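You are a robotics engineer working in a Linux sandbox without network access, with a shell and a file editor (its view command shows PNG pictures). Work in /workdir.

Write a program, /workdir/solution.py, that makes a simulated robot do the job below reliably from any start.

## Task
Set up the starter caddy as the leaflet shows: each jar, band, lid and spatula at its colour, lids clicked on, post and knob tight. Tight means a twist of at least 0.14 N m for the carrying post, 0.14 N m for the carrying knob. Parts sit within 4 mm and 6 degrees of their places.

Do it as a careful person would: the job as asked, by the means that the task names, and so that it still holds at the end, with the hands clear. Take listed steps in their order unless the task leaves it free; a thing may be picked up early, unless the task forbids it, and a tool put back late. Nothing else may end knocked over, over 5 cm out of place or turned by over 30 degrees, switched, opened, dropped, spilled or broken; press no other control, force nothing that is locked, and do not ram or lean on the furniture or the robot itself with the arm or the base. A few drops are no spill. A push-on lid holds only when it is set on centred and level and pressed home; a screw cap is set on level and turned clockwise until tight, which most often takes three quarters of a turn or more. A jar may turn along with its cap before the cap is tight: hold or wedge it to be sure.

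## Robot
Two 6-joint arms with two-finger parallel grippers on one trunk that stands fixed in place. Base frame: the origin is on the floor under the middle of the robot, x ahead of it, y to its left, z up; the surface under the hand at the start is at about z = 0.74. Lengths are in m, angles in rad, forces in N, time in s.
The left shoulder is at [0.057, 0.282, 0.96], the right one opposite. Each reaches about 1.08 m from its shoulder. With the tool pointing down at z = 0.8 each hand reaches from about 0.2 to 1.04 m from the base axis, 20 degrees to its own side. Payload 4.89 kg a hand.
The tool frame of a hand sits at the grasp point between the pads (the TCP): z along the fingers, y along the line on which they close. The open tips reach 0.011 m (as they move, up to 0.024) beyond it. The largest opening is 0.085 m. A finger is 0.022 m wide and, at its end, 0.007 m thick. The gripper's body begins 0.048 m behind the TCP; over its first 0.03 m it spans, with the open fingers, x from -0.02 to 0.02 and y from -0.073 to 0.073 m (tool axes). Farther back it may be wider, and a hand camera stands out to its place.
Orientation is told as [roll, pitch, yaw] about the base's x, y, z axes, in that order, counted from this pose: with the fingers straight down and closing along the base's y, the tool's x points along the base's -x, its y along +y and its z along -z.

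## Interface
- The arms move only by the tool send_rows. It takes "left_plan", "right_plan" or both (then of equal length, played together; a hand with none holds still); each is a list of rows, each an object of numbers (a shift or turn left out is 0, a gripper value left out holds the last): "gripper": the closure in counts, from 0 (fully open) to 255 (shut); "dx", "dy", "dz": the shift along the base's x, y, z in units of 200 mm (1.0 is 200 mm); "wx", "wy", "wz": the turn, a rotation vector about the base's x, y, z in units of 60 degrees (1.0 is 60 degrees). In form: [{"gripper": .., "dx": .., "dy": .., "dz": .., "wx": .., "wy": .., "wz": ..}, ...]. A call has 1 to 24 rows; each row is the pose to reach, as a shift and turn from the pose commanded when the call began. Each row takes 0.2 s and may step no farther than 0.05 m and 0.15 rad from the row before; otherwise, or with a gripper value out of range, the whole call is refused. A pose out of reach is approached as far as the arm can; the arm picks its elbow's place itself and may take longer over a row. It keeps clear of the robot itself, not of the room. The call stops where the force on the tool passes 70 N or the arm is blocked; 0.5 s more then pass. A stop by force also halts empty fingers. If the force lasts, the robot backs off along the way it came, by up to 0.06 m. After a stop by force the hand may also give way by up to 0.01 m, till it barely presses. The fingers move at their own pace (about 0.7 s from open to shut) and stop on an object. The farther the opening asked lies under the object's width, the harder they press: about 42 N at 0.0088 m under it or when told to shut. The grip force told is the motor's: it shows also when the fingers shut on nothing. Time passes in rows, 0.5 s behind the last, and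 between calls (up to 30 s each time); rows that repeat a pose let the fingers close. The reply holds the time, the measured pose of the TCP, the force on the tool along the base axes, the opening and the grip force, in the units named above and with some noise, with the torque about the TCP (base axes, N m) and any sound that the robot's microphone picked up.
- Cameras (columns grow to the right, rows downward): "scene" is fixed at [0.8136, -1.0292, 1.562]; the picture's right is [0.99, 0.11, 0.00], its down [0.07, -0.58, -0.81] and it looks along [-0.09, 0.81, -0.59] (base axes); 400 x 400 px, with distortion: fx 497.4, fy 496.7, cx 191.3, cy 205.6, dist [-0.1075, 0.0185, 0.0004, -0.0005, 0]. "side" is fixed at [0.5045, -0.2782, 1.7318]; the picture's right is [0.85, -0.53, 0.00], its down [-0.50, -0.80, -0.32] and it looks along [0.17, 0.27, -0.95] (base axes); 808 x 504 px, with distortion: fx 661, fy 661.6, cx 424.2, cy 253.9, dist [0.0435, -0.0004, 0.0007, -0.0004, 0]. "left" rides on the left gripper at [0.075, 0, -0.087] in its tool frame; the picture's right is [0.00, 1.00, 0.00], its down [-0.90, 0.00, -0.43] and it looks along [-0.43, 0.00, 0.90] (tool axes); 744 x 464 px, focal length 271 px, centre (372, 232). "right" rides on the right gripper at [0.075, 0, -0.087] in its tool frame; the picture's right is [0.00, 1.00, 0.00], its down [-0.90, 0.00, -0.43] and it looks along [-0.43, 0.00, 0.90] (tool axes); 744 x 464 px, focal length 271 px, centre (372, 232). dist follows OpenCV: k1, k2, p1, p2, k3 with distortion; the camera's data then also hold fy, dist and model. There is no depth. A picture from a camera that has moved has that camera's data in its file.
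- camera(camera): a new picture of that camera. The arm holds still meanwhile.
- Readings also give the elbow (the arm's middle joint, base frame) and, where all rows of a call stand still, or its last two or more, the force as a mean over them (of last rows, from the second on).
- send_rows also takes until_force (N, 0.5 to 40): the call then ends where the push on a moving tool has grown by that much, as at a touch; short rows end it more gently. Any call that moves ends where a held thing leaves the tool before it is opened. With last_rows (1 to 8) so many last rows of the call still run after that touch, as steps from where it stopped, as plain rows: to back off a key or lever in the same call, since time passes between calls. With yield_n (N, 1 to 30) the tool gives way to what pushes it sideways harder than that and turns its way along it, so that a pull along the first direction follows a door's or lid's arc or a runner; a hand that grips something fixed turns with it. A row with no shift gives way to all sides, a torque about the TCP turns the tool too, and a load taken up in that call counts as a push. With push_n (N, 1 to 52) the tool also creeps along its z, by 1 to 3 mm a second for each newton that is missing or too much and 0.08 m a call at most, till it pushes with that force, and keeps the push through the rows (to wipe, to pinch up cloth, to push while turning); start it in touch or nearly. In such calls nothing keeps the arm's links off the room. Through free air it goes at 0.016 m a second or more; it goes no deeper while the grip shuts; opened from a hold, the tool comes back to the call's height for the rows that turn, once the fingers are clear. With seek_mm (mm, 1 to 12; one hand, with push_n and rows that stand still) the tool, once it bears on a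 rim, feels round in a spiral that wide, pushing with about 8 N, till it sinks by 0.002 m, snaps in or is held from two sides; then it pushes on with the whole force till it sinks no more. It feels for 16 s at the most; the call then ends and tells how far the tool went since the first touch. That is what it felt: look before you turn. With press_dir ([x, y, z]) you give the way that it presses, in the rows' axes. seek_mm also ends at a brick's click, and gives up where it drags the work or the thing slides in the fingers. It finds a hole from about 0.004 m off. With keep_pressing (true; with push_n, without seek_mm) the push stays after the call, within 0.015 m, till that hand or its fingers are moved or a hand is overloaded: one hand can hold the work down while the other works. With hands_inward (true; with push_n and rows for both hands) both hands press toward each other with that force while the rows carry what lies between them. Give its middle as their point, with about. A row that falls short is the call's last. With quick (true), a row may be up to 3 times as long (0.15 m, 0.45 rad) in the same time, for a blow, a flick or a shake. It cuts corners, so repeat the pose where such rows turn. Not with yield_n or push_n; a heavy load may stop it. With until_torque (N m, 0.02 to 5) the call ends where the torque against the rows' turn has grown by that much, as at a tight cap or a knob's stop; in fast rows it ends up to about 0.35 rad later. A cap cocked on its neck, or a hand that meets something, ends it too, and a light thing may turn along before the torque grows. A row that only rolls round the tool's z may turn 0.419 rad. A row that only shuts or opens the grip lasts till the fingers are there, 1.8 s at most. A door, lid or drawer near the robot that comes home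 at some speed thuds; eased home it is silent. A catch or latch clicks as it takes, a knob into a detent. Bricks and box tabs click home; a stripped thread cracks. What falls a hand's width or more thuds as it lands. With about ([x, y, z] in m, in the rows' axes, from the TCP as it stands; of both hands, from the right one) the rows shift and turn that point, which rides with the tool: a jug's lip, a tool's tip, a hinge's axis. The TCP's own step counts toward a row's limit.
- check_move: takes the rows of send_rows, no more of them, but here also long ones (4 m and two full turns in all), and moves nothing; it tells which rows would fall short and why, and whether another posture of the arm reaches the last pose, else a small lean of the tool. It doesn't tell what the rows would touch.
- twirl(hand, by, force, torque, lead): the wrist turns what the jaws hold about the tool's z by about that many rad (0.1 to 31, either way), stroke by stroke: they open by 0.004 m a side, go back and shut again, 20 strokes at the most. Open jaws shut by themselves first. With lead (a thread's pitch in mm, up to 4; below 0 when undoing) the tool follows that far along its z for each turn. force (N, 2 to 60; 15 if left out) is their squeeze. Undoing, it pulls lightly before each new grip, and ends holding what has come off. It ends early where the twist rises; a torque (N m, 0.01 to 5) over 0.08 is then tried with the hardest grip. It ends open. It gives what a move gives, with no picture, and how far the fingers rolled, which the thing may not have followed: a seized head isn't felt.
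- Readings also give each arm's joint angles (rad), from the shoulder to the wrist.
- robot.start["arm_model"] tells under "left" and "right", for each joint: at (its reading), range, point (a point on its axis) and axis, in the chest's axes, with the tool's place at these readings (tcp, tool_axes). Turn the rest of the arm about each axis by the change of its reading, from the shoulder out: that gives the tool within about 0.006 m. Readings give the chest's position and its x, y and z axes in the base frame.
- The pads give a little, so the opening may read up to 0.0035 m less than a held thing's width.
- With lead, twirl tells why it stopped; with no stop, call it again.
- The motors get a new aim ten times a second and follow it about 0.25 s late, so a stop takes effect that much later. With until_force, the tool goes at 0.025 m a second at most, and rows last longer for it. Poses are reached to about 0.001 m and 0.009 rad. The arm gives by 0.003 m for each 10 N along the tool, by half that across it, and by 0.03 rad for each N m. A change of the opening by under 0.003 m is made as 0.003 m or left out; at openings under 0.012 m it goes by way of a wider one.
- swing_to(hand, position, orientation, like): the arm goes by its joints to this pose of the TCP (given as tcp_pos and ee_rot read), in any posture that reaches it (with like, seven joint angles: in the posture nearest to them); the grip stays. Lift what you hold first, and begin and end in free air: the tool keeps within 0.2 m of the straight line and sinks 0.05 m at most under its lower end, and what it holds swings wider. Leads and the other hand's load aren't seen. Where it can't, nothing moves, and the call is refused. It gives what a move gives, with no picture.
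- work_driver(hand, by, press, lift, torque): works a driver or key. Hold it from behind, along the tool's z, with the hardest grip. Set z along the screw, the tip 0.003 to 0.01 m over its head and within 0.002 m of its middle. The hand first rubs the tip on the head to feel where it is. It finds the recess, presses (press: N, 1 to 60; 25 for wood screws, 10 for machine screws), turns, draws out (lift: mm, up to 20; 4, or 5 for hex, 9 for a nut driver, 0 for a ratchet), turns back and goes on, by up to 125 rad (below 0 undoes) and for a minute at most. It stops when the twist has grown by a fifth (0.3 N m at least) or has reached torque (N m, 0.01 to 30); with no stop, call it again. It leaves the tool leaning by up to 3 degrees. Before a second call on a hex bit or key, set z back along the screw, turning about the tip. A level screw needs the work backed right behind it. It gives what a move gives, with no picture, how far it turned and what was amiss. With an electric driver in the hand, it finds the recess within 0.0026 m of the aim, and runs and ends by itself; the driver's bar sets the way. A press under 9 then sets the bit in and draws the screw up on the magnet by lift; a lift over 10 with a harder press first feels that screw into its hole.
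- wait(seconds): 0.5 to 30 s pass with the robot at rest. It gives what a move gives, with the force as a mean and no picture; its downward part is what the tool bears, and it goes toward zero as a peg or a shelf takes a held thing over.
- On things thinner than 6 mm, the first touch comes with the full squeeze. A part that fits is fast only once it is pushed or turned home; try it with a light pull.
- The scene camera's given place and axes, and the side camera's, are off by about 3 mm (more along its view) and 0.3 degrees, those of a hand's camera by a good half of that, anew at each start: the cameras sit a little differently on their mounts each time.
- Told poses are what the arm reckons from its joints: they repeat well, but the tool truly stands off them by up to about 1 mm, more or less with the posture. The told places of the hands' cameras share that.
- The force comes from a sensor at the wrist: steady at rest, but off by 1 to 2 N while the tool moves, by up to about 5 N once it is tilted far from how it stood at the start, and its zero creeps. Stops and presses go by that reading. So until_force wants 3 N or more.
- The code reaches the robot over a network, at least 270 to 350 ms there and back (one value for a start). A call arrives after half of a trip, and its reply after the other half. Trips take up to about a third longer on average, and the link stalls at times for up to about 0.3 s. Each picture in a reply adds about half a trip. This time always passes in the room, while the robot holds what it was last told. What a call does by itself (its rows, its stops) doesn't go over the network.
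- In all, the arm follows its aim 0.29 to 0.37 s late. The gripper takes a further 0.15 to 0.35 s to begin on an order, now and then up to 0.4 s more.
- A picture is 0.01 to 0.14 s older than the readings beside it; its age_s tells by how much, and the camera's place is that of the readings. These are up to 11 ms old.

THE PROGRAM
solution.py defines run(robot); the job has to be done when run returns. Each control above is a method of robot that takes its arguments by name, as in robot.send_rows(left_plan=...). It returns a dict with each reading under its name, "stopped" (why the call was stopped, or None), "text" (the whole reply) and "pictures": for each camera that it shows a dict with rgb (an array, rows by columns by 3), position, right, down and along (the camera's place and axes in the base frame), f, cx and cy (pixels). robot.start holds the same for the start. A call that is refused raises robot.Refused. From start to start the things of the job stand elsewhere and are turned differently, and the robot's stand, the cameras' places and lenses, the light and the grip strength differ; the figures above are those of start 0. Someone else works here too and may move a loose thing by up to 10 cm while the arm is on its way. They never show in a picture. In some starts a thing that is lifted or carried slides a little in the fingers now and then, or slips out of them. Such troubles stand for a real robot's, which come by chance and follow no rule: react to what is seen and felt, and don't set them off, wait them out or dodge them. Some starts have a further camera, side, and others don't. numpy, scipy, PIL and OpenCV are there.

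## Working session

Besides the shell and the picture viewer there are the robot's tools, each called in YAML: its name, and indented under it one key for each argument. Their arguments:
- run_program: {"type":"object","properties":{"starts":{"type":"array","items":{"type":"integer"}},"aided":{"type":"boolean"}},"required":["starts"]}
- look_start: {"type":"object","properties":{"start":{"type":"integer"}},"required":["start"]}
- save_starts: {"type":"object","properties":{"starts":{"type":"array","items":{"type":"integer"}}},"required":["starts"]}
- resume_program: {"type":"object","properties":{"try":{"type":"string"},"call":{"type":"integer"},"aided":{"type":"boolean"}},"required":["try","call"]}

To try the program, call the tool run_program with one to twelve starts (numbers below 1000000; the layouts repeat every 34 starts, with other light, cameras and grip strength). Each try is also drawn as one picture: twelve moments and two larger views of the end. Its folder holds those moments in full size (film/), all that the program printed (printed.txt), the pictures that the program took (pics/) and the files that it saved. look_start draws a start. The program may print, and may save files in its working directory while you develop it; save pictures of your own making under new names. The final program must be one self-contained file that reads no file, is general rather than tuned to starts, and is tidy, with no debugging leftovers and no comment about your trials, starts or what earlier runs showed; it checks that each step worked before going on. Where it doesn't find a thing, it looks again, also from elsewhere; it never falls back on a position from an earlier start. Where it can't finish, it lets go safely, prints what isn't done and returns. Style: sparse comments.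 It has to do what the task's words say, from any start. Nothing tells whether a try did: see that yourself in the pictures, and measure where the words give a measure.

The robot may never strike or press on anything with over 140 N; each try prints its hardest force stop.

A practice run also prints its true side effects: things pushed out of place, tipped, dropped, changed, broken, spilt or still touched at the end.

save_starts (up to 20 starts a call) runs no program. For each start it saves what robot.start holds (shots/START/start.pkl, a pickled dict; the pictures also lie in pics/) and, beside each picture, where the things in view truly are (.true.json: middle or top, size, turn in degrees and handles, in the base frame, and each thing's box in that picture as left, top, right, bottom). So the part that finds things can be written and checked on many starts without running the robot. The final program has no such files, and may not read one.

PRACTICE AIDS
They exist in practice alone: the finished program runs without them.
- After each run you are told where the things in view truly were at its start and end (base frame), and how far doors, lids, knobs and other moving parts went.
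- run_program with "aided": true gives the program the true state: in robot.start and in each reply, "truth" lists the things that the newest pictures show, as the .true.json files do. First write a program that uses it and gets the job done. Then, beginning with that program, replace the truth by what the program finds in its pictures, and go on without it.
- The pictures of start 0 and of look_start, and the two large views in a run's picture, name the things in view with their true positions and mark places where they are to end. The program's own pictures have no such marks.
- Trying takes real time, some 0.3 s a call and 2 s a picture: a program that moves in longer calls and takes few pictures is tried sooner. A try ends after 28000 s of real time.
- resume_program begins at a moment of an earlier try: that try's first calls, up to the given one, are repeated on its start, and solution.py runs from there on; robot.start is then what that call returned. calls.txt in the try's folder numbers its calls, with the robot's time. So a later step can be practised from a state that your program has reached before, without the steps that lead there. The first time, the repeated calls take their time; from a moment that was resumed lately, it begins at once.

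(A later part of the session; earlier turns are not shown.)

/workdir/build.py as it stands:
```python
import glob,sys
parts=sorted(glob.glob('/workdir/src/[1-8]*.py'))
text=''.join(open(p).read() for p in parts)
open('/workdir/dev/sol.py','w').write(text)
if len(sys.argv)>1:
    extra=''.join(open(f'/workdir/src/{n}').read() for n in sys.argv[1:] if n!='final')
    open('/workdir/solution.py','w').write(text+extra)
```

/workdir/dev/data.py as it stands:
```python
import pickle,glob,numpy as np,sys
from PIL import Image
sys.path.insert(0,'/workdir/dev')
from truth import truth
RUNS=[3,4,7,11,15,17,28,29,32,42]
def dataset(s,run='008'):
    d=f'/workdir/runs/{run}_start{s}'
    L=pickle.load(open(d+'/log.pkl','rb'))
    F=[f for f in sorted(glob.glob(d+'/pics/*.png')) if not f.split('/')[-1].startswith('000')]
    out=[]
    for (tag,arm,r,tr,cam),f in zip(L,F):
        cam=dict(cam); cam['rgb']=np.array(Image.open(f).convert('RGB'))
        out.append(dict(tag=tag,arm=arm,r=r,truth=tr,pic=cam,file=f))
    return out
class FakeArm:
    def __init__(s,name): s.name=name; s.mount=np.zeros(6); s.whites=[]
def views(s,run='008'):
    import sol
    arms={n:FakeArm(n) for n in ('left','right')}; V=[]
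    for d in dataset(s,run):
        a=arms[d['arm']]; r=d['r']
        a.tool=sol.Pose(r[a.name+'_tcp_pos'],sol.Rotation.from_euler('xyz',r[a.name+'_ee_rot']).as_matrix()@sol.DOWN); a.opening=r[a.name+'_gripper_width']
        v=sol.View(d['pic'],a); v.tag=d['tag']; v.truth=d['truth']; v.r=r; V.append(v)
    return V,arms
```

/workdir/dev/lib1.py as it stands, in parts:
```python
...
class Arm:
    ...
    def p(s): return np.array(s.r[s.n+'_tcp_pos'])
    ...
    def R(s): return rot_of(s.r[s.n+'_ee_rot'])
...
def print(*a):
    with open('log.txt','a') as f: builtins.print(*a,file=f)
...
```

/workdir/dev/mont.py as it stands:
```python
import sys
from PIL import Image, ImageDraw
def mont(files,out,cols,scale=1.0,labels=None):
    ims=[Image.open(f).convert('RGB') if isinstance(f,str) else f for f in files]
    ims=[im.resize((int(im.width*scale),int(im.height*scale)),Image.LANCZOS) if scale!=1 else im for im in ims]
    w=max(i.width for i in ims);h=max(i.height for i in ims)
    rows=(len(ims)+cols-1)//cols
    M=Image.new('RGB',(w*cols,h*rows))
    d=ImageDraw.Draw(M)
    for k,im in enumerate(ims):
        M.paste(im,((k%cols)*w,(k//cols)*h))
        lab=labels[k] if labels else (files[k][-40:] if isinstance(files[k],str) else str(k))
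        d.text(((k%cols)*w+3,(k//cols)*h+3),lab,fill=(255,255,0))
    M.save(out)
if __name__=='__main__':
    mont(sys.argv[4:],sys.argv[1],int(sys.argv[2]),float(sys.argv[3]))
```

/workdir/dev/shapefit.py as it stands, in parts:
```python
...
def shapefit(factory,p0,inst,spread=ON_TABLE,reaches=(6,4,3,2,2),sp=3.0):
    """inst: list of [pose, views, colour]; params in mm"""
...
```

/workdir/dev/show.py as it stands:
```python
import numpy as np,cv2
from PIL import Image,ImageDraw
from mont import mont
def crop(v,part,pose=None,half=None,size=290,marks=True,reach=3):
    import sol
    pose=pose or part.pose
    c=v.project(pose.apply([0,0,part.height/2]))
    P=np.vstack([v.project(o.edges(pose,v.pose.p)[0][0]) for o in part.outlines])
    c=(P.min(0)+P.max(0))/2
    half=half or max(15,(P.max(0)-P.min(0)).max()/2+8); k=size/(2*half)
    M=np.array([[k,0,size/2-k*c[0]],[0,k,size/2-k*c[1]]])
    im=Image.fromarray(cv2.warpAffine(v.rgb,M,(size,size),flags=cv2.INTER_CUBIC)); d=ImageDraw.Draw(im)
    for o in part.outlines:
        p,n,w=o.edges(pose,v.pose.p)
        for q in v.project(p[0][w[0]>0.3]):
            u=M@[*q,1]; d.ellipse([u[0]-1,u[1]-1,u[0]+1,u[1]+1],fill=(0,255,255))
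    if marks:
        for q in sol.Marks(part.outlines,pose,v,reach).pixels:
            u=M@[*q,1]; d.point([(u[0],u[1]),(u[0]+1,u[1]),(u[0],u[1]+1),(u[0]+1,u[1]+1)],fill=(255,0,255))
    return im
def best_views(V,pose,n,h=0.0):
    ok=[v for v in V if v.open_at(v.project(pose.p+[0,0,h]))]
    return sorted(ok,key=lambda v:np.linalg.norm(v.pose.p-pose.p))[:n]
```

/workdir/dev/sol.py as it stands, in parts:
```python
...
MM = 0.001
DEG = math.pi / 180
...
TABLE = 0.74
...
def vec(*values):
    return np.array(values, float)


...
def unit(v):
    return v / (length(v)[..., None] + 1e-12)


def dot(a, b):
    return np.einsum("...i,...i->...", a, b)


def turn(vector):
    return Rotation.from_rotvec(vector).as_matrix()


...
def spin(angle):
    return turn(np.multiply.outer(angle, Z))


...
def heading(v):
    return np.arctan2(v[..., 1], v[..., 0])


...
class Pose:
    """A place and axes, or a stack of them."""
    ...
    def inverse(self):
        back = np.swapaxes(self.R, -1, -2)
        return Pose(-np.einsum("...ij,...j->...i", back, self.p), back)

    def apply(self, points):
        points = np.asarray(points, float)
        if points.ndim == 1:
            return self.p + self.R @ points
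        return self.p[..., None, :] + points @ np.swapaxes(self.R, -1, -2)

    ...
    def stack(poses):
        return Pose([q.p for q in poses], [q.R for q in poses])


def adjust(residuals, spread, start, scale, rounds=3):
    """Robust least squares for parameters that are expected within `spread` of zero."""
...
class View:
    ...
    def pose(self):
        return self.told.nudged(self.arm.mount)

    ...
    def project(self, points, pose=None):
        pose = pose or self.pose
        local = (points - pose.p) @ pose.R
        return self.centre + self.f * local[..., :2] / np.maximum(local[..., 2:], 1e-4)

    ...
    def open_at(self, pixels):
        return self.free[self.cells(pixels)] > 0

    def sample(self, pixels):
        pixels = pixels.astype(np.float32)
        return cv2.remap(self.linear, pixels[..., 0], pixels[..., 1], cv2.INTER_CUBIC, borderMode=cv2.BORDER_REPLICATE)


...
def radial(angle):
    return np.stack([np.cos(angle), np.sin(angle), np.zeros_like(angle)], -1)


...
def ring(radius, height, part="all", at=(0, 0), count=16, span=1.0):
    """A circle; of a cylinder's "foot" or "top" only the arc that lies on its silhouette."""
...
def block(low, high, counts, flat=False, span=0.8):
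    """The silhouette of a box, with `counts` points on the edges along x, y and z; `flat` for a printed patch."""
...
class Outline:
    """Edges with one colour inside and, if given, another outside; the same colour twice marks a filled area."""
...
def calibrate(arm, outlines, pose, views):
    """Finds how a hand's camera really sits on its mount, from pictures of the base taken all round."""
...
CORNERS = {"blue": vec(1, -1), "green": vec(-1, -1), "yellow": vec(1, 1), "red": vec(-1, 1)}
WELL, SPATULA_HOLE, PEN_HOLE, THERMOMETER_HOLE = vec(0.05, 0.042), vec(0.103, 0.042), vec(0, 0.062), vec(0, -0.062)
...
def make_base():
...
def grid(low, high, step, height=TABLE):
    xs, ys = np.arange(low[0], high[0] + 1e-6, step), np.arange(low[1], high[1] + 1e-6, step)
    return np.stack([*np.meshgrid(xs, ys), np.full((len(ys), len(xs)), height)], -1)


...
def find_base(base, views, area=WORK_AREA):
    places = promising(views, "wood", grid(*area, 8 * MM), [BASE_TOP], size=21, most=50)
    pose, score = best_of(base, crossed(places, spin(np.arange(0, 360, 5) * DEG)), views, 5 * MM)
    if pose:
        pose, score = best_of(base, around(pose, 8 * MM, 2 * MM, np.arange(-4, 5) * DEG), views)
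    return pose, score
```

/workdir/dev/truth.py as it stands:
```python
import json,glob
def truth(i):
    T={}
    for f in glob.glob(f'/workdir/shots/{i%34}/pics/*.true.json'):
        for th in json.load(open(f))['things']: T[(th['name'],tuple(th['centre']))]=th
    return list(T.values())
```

View /tmp/a.png

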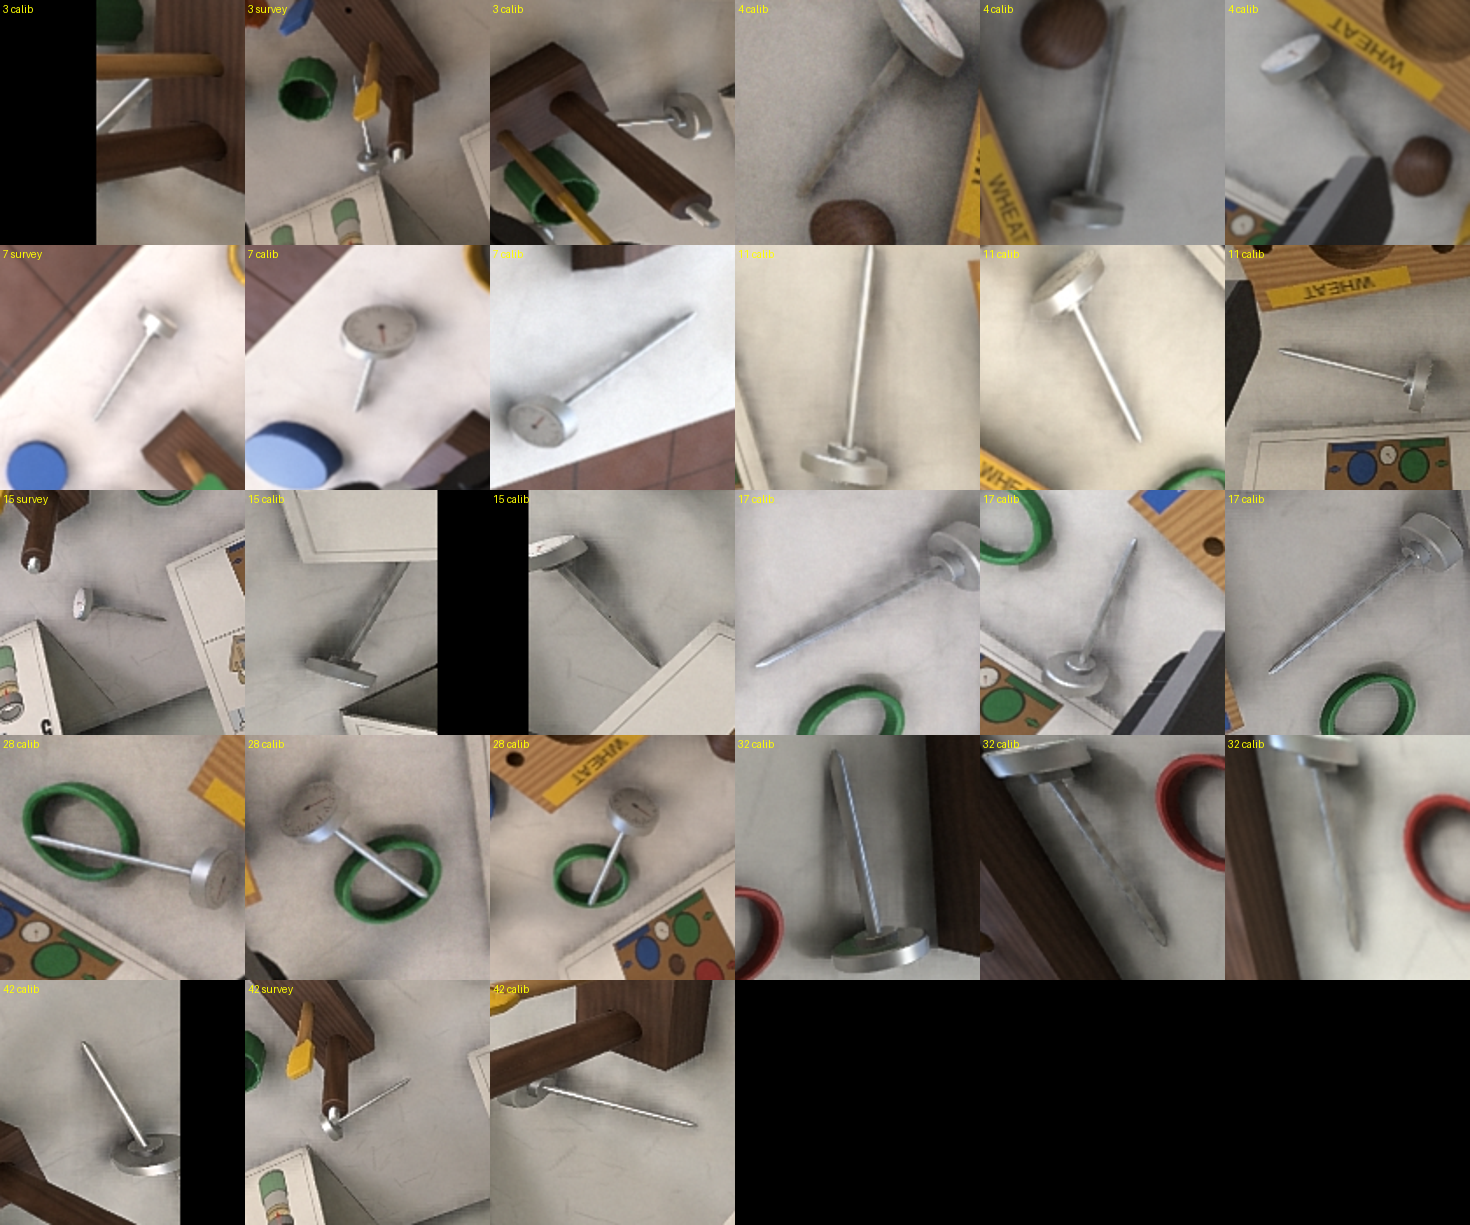

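```bash
cd /workdir; cat > /tmp/t2.py <<'E'
import sys,time;sys.path.insert(0,'dev')
from data import *
from shapefit import *
for s in (15,29,11,42):
    V,arms=views(s); T=truth(s)
    b=[t for t in T if 'base' in t['name']][0]
    P=Pose([*b['centre'][:2],0.74],spin(b['yaw']*DEG)); base=make_base(); I=[]
    for n,a in arms.items():
        vs=[v for v in V if v.arm is a and v.tag=='calib']
        I.append([calibrate(a,base.outlines[:4]+base.outlines[5:],P,vs),[v for v in V if v.arm is a],None])
    def f(p,c): return [Outline([block((-p[0],-p[1],p[2]),(p[0],p[1],.026),(14,10,0),span=.9)],None,'plain'),Outline([ring(.0272,.026,at=s*WELL) for s in CORNERS.values()],None)]
    shapefit(f,[120,88,0],I)
    def g(p,c): return [Outline([ring(.0272,p[0],'top',at=s*WELL,span=.5) for s in CORNERS.values()],None),Outline([ring(.0272,.026,at=s*WELL) for s in CORNERS.values()],None)]
    shapefit(g,[5],I,reaches=(3,3,2))
E
python /tmp/t2.py
```

```text
[120.01, 88.01, 0.09] n 1299 med|r| 0.14
[8.27] n 1500 med|r| 0.19
[120.02, 88.0, 0.42] n 1475 med|r| 0.19
[7.99] n 1668 med|r| 0.26
[120.02, 87.99, -0.65] n 1443 med|r| 0.18
[8.13] n 1588 med|r| 0.2
[119.99, 87.91, -0.77] n 1370 med|r| 0.14
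[8.22] n 1558 med|r| 0.19
```

```bash
cd /workdir; cat >> src/35_find.py <<'E'


def raised_points(views):
    """Textured spots that two pictures agree on, in space."""
    sift, features = cv2.SIFT_create(1500, contrastThreshold=0.02), []
    for view in views:
        keys, looks = sift.detectAndCompute(cv2.cvtColor(view.rgb, cv2.COLOR_RGB2GRAY), view.free)
        if len(keys) > 10:
            features.append((view.pose.p, view.rays(np.array([key.pt for key in keys])), unit(np.sqrt(looks))))
    points = [np.zeros((0, 3))]
    for (eye, rays, looks), (other_eye, other_rays, other_looks) in itertools.combinations(features, 2):
        apart = other_eye - eye
        off_line = np.abs(unit(np.cross(rays, apart)) @ other_rays.T)
        alike = np.where(off_line < 0.012, looks @ other_looks.T, 0)
        match, runner_up = alike.argmax(1), np.partition(alike, -2, axis=1)[:, -2]
        best = alike.max(1)
        cos = dot(rays, other_rays[match])
        depth = (rays @ apart - cos * (other_rays[match] @ apart)) / (1 - cos ** 2 + 1e-9)
        good = (best > 0.88) & (1 - best < 0.7 * (1 - runner_up)) & (cos < 0.99) & (depth > 0.08)
        points.append((eye + rays * depth[:, None])[good])
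    return np.vstack(points)
E
python build.py; cat > /tmp/t2.py <<'E'
import sys,time;sys.path.insert(0,'dev')
from data import *
from sol import *
import matplotlib; matplotlib.use('Agg'); import matplotlib.pyplot as plt
fig,ax=plt.subplots(2,5,figsize=(18,9))
for s,a in zip(RUNS,ax.ravel()):
    V,arms=views(s); t=time.time()
    P=raised_points([v for v in V if v.tag=='survey']); P=P[(P[:,2]>0.76)&(P[:,2]<1.05)]
    a.scatter(P[:,0],P[:,1],c=P[:,2],s=5,cmap='jet',vmin=.74,vmax=1.02); a.set_title(f'{s} {len(P)} {time.time()-t:.1f}'); a.set_xlim(.3,1.4); a.set_ylim(-.7,.7); a.set_aspect(1)
plt.tight_layout(); plt.savefig('/tmp/a.png',dpi=80)
E
python /tmp/t2.py 2>&1 | tail -3
```

```text
    import matplotlib; matplotlib.use('Agg'); import matplotlib.pyplot as plt
    ^^^^^^^^^^^^^^^^^
ModuleNotFoundError: No module named 'matplotlib'
```

```bash
cd /workdir; cat >> dev/show.py <<'E'
def top(P,size=(290,370),lines=()):
    im=np.full((size[1],size[0],3),255,np.uint8); k=size[0]/1.1
    f=lambda p:(int((p[0]-.3)*k),int((.7-p[1])*k))
    for p in P:
        c=cv2.applyColorMap(np.uint8([[np.clip((p[2]-.74)/.28,0,1)*255]]),cv2.COLORMAP_JET)[0,0][::-1]
        cv2.circle(im,f(p),1,[int(x) for x in c],-1)
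    for L in lines: cv2.polylines(im,[np.array([f(p) for p in L],np.int32)],True,(0,0,0))
    return Image.fromarray(im)
E
cat > /tmp/t2.py <<'E'
import sys,time;sys.path.insert(0,'dev')
from data import *
from sol import *
from show import *
ims=[];lab=[]
for s in RUNS:
    V,arms=views(s); t=time.time()
    P=raised_points([v for v in V if v.tag=='survey']); P=P[(P[:,2]>0.76)&(P[:,2]<1.05)]
    ims.append(top(P)); lab.append(f'{s} {len(P)} {time.time()-t:.1f}')
mont(ims,'/tmp/a.png',5,labels=lab); print(lab)
E
python /tmp/t2.py 2>&1 | tail -3
```

```text
['3 1122 3.1', '4 1545 3.8', '7 1459 3.8', '11 898 2.5', '15 1025 2.6', '17 981 2.6', '28 1474 3.8', '29 498 1.5', '32 1082 2.8', '42 1131 3.1']
```

View /tmp/a.png

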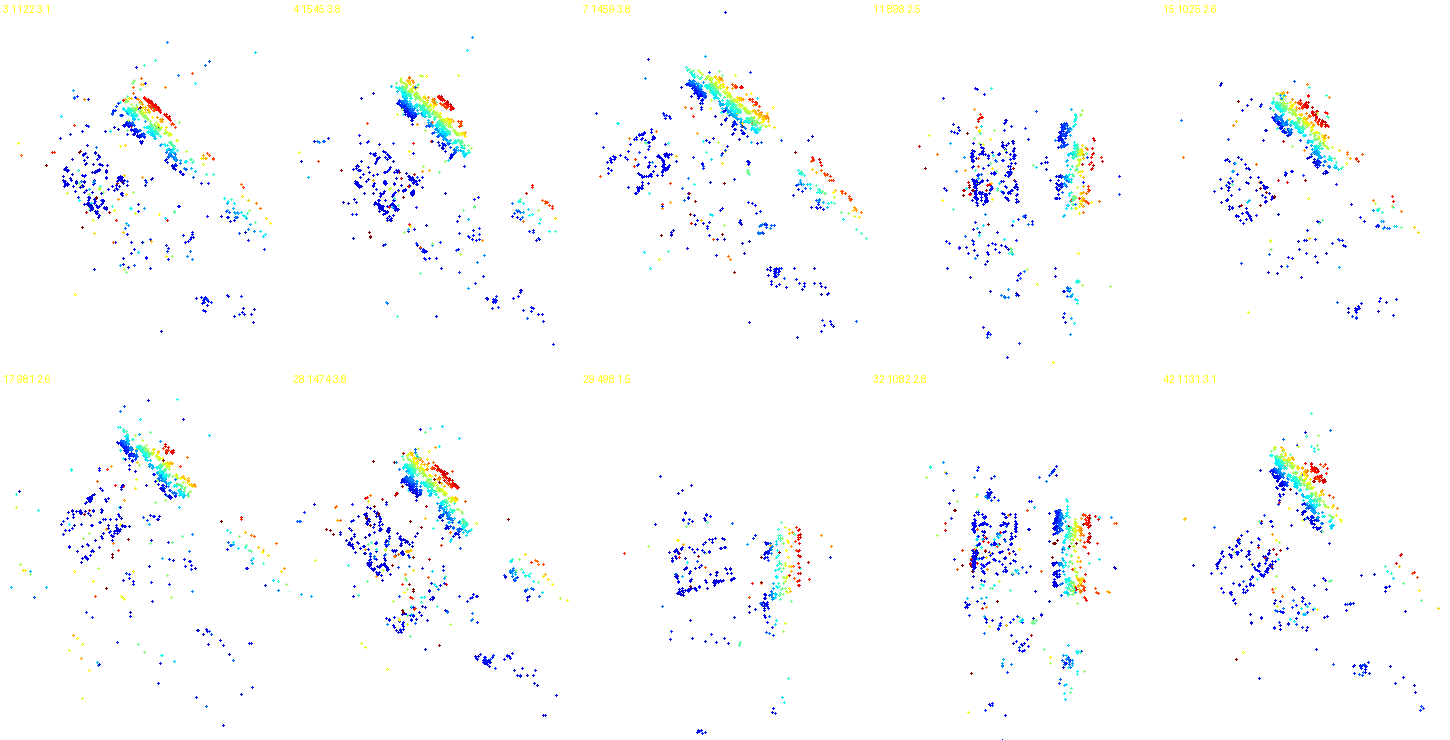

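```bash
cd /workdir; cat >> src/35_find.py <<'E'


LEAN_OF_LEAFLETS = 30 * DEG


def leaflet_plane(points):
    """The leaning plane with the most points on it (x along its foot, y up its face), and which points those are."""
    foot = turn(np.multiply.outer(np.arange(-70, 110) * DEG, Z)) @ X
    depth = foot @ points.T - (points[:, 2] - TABLE) * math.tan(LEAN_OF_LEAFLETS)
    votes = np.array([np.bincount(np.clip(row / 0.004, 0, 499).astype(int), minlength=500) for row in depth])
    way, step = np.unravel_index(cv2.blur(votes.astype(np.float32), (3, 1)).argmax(), votes.shape)
    axes = spin(heading(foot[way]) - math.pi / 2) @ turn((math.pi / 2 - LEAN_OF_LEAFLETS) * X)
    plane = Pose(foot[way] * (step + 0.5) * 0.004 + TABLE * Z, axes)

    def moved(x):
        return Pose(plane.p + x[0] * foot[way], spin(x[1]) @ plane.R)

    plane = moved(adjust(lambda x: moved(x).inverse().apply(points)[:, 2] / MM, vec(0.02, 0.05), np.zeros(2), 4, 5))
    return plane, np.abs(plane.inverse().apply(points)[:, 2]) < 0.005
E
python build.py; cat > /tmp/t2.py <<'E'
import sys,time,geo;sys.path.insert(0,'dev')
from data import *
from sol import *
from show import *
ims=[];lab=[]
for s in (3,7,29):
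    V,arms=views(s); t=time.time()
    base=make_base(); P,sc=find_base(base,[v for v in V if v.tag=='survey'])
    for n,a in arms.items(): q=calibrate(a,base.outlines,P,[v for v in V if v.arm is a and v.tag=='calib'])
    P=raised_points([v for v in V if v.tag=='survey']); P=P[(P[:,2]>0.79)&(P[:,2]<1.05)]
    for k in range(2):
        pl,on=leaflet_plane(P); L=pl.inverse().apply(P[on]); x0=np.median(L[:,0])
        print(s,on.sum(),round(heading(pl.R[:,0])/DEG,1),np.round(pl.apply([x0,0,0]),3),np.round(np.percentile(L[:,0]-x0,[0,1,5,95,99,100]),3))
        xs=np.arange(-.3,.3,.00085)+x0; ys=np.arange(.36,-.03,-.00085)
        G=pl.apply(np.stack([*np.meshgrid(xs,ys),np.zeros((len(ys),len(xs)))],-1).reshape(-1,3)).reshape(len(ys),len(xs),3)
        A=[np.where(v.open_at(v.project(G))[...,None],v.sample(v.project(G)),np.nan) for v in V]
        im=np.nan_to_num(np.nanmedian(A,0)).clip(0,None)**(1/2.3)
        ims.append(geo.grid(np.clip(im*200,0,255).astype(np.uint8),(-.3,.3),(-.03,.36),.00085,step=0.05))
        P=P[np.abs(pl.inverse().apply(P)[:,0]-x0)>0.25]
mont(ims,'/tmp/a.png',2)
E
PYTHONPATH=dev python /tmp/t2.py 2>&1 | grep -v -i warn | tail -8
```

```text
Traceback (most recent call last):
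  File "/tmp/t2.py", line 1, in <module>
    import sys,time,geo;sys.path.insert(0,'dev')
    ^^^^^^^^^^^^^^^^^^^
  File "/workdir/dev/geo.py", line 1, in <module>
    import json, numpy as np, cv2
ModuleNotFoundError: No module named 'cv2'
```

View /tmp/a.png

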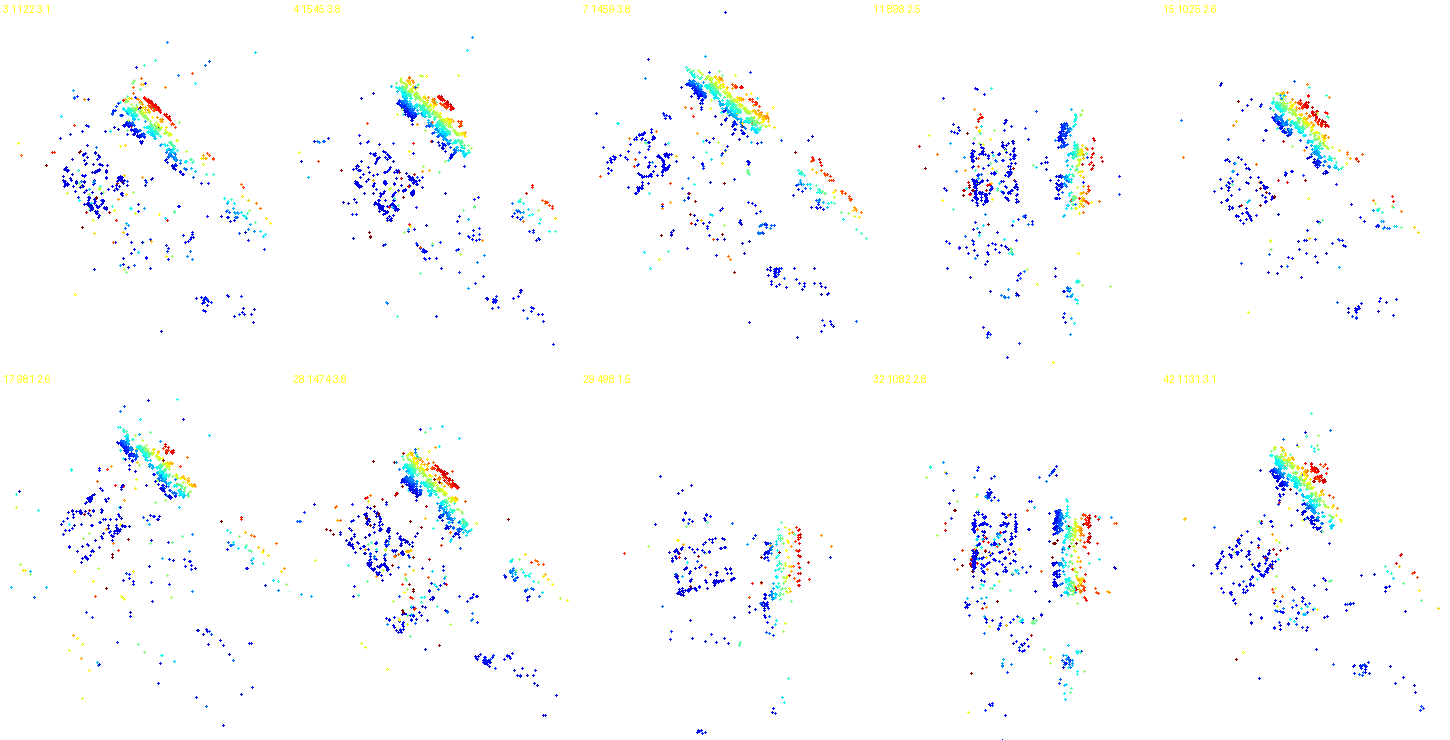

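```bash
cd /workdir; sed -i "1s/.*/import sys,time;sys.path.insert(0,'dev');import geo/" /tmp/t2.py; python /tmp/t2.py 2>&1 | grep -v -i warn | tail -8
```

```text
  im=np.nan_to_num(np.nanmedian(A,0)).clip(0,None)**(1/2.3)
3 4 19.3 [0.745 0.255 0.74 ] [-0.193 -0.187 -0.165  0.49   0.558  0.575]
3 1 19.0 [1.287 0.446 0.74 ] [0. 0. 0. 0. 0. 0.]
7 64 18.6 [0.83  0.294 0.74 ] [-0.389 -0.387 -0.01   0.02   0.03   0.037]
7 2 8.2 [0.56  0.084 0.74 ] [-0.002 -0.002 -0.002  0.002  0.002  0.002]
29 1 6.3 [0.716 0.087 0.74 ] [0. 0. 0. 0. 0. 0.]
29 8 -0.0 [1.026 0.006 0.74 ] [-0.002 -0.002 -0.002  0.071  0.086  0.09 ]
```

View /tmp/a.png

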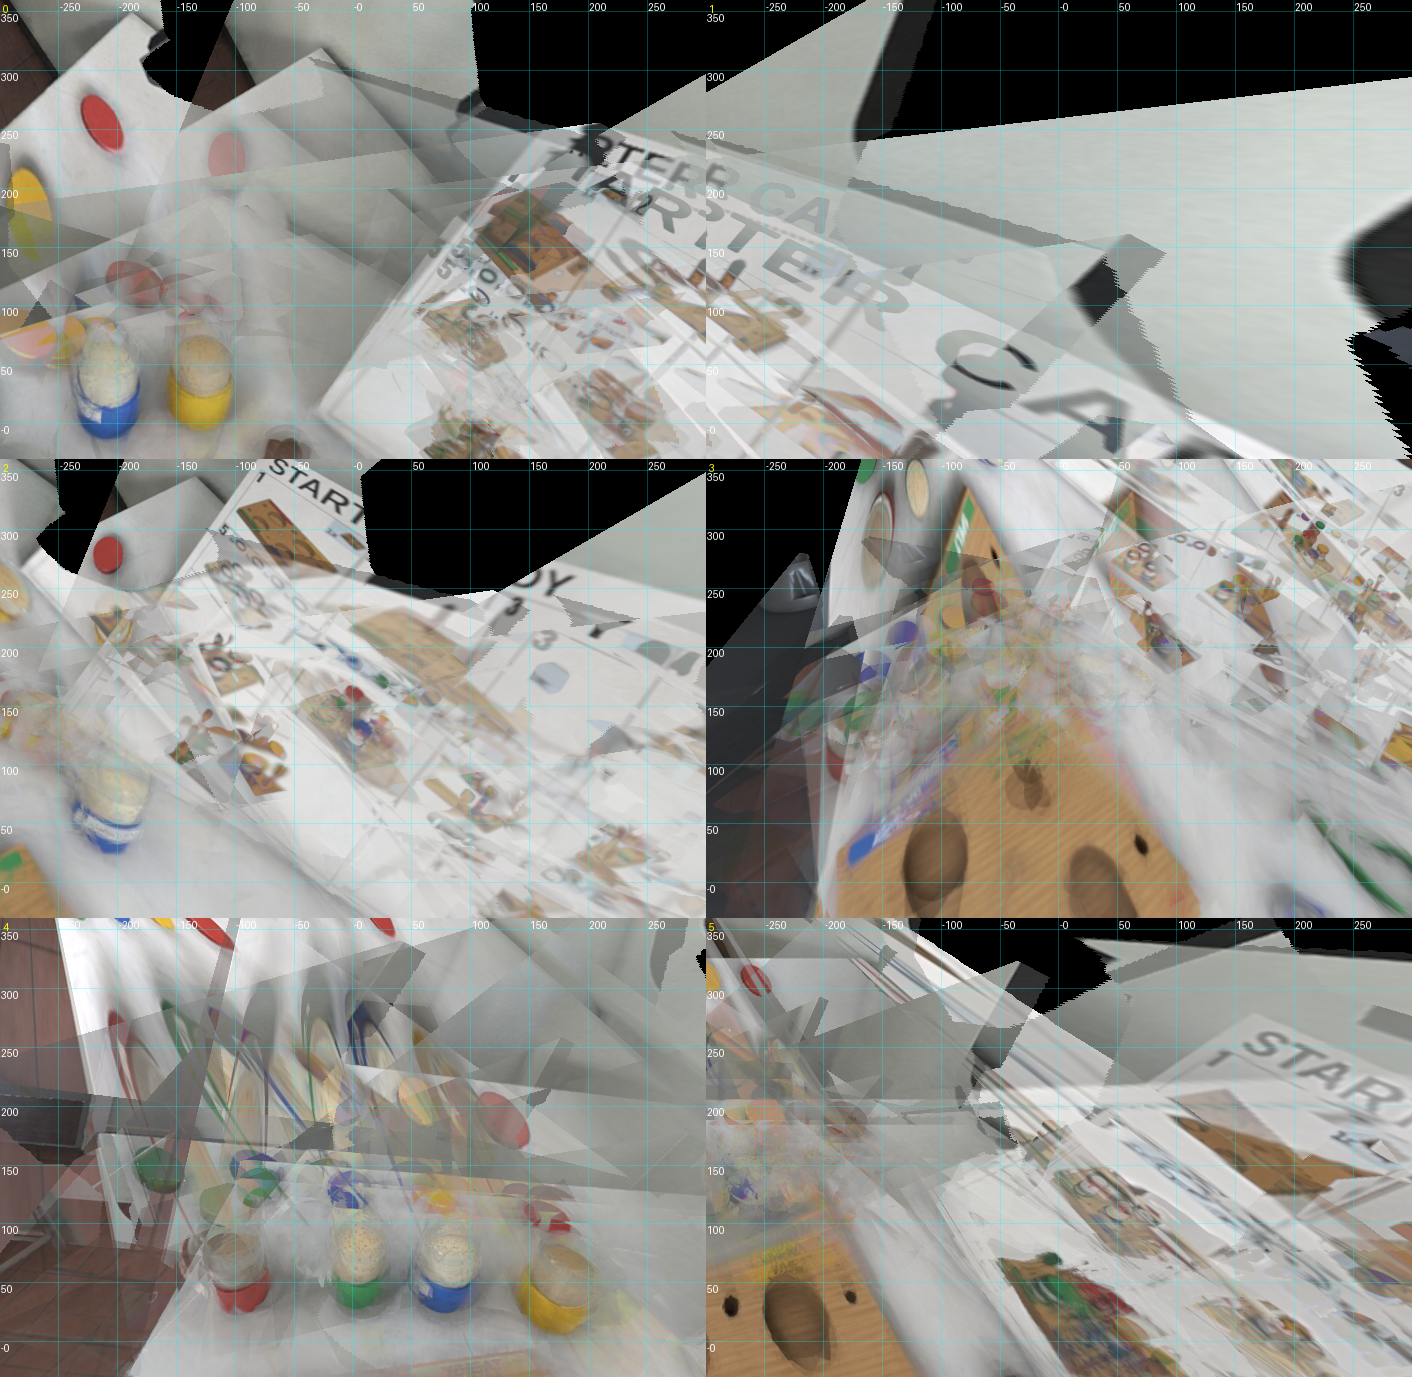

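```bash
cd /workdir; python - <<'E'
p='src/35_find.py';s=open(p).read()
s=s.replace("""    foot = turn(np.multiply.outer(np.arange(-70, 110) * DEG, Z)) @ X
""","""    foot = radial(np.arange(-90, 91) * DEG)
""").replace("np.array([np.bincount(np.clip(row / 0.004, 0, 499).astype(int), minlength=500) for row in depth])","np.array([np.histogram(row, 500, (0, 2))[0] for row in depth])")
open(p,'w').write(s)
E
python build.py; python /tmp/t2.py 2>&1 | grep -v -i warn | tail -6
```

```text
3 518 -40.7 [0.816 0.171 0.74 ] [-0.133 -0.12  -0.099  0.206  0.27   0.45 ]
3 41 -44.5 [ 1.162 -0.143  0.74 ] [-0.22  -0.216 -0.207  0.113  0.128  0.128]
7 796 -40.3 [0.829 0.251 0.74 ] [-0.22  -0.185 -0.153  0.134  0.146  0.181]
7 88 -45.0 [ 1.165 -0.074  0.74 ] [-0.116 -0.113 -0.105  0.172  0.252  0.255]
29 145 -89.9 [ 0.989 -0.052  0.74 ] [-0.174 -0.155 -0.136  0.117  0.211  0.24 ]
29 4 -50.6 [ 0.852 -0.39   0.74 ] [-0.005 -0.004 -0.004  0.244  0.278  0.286]
```

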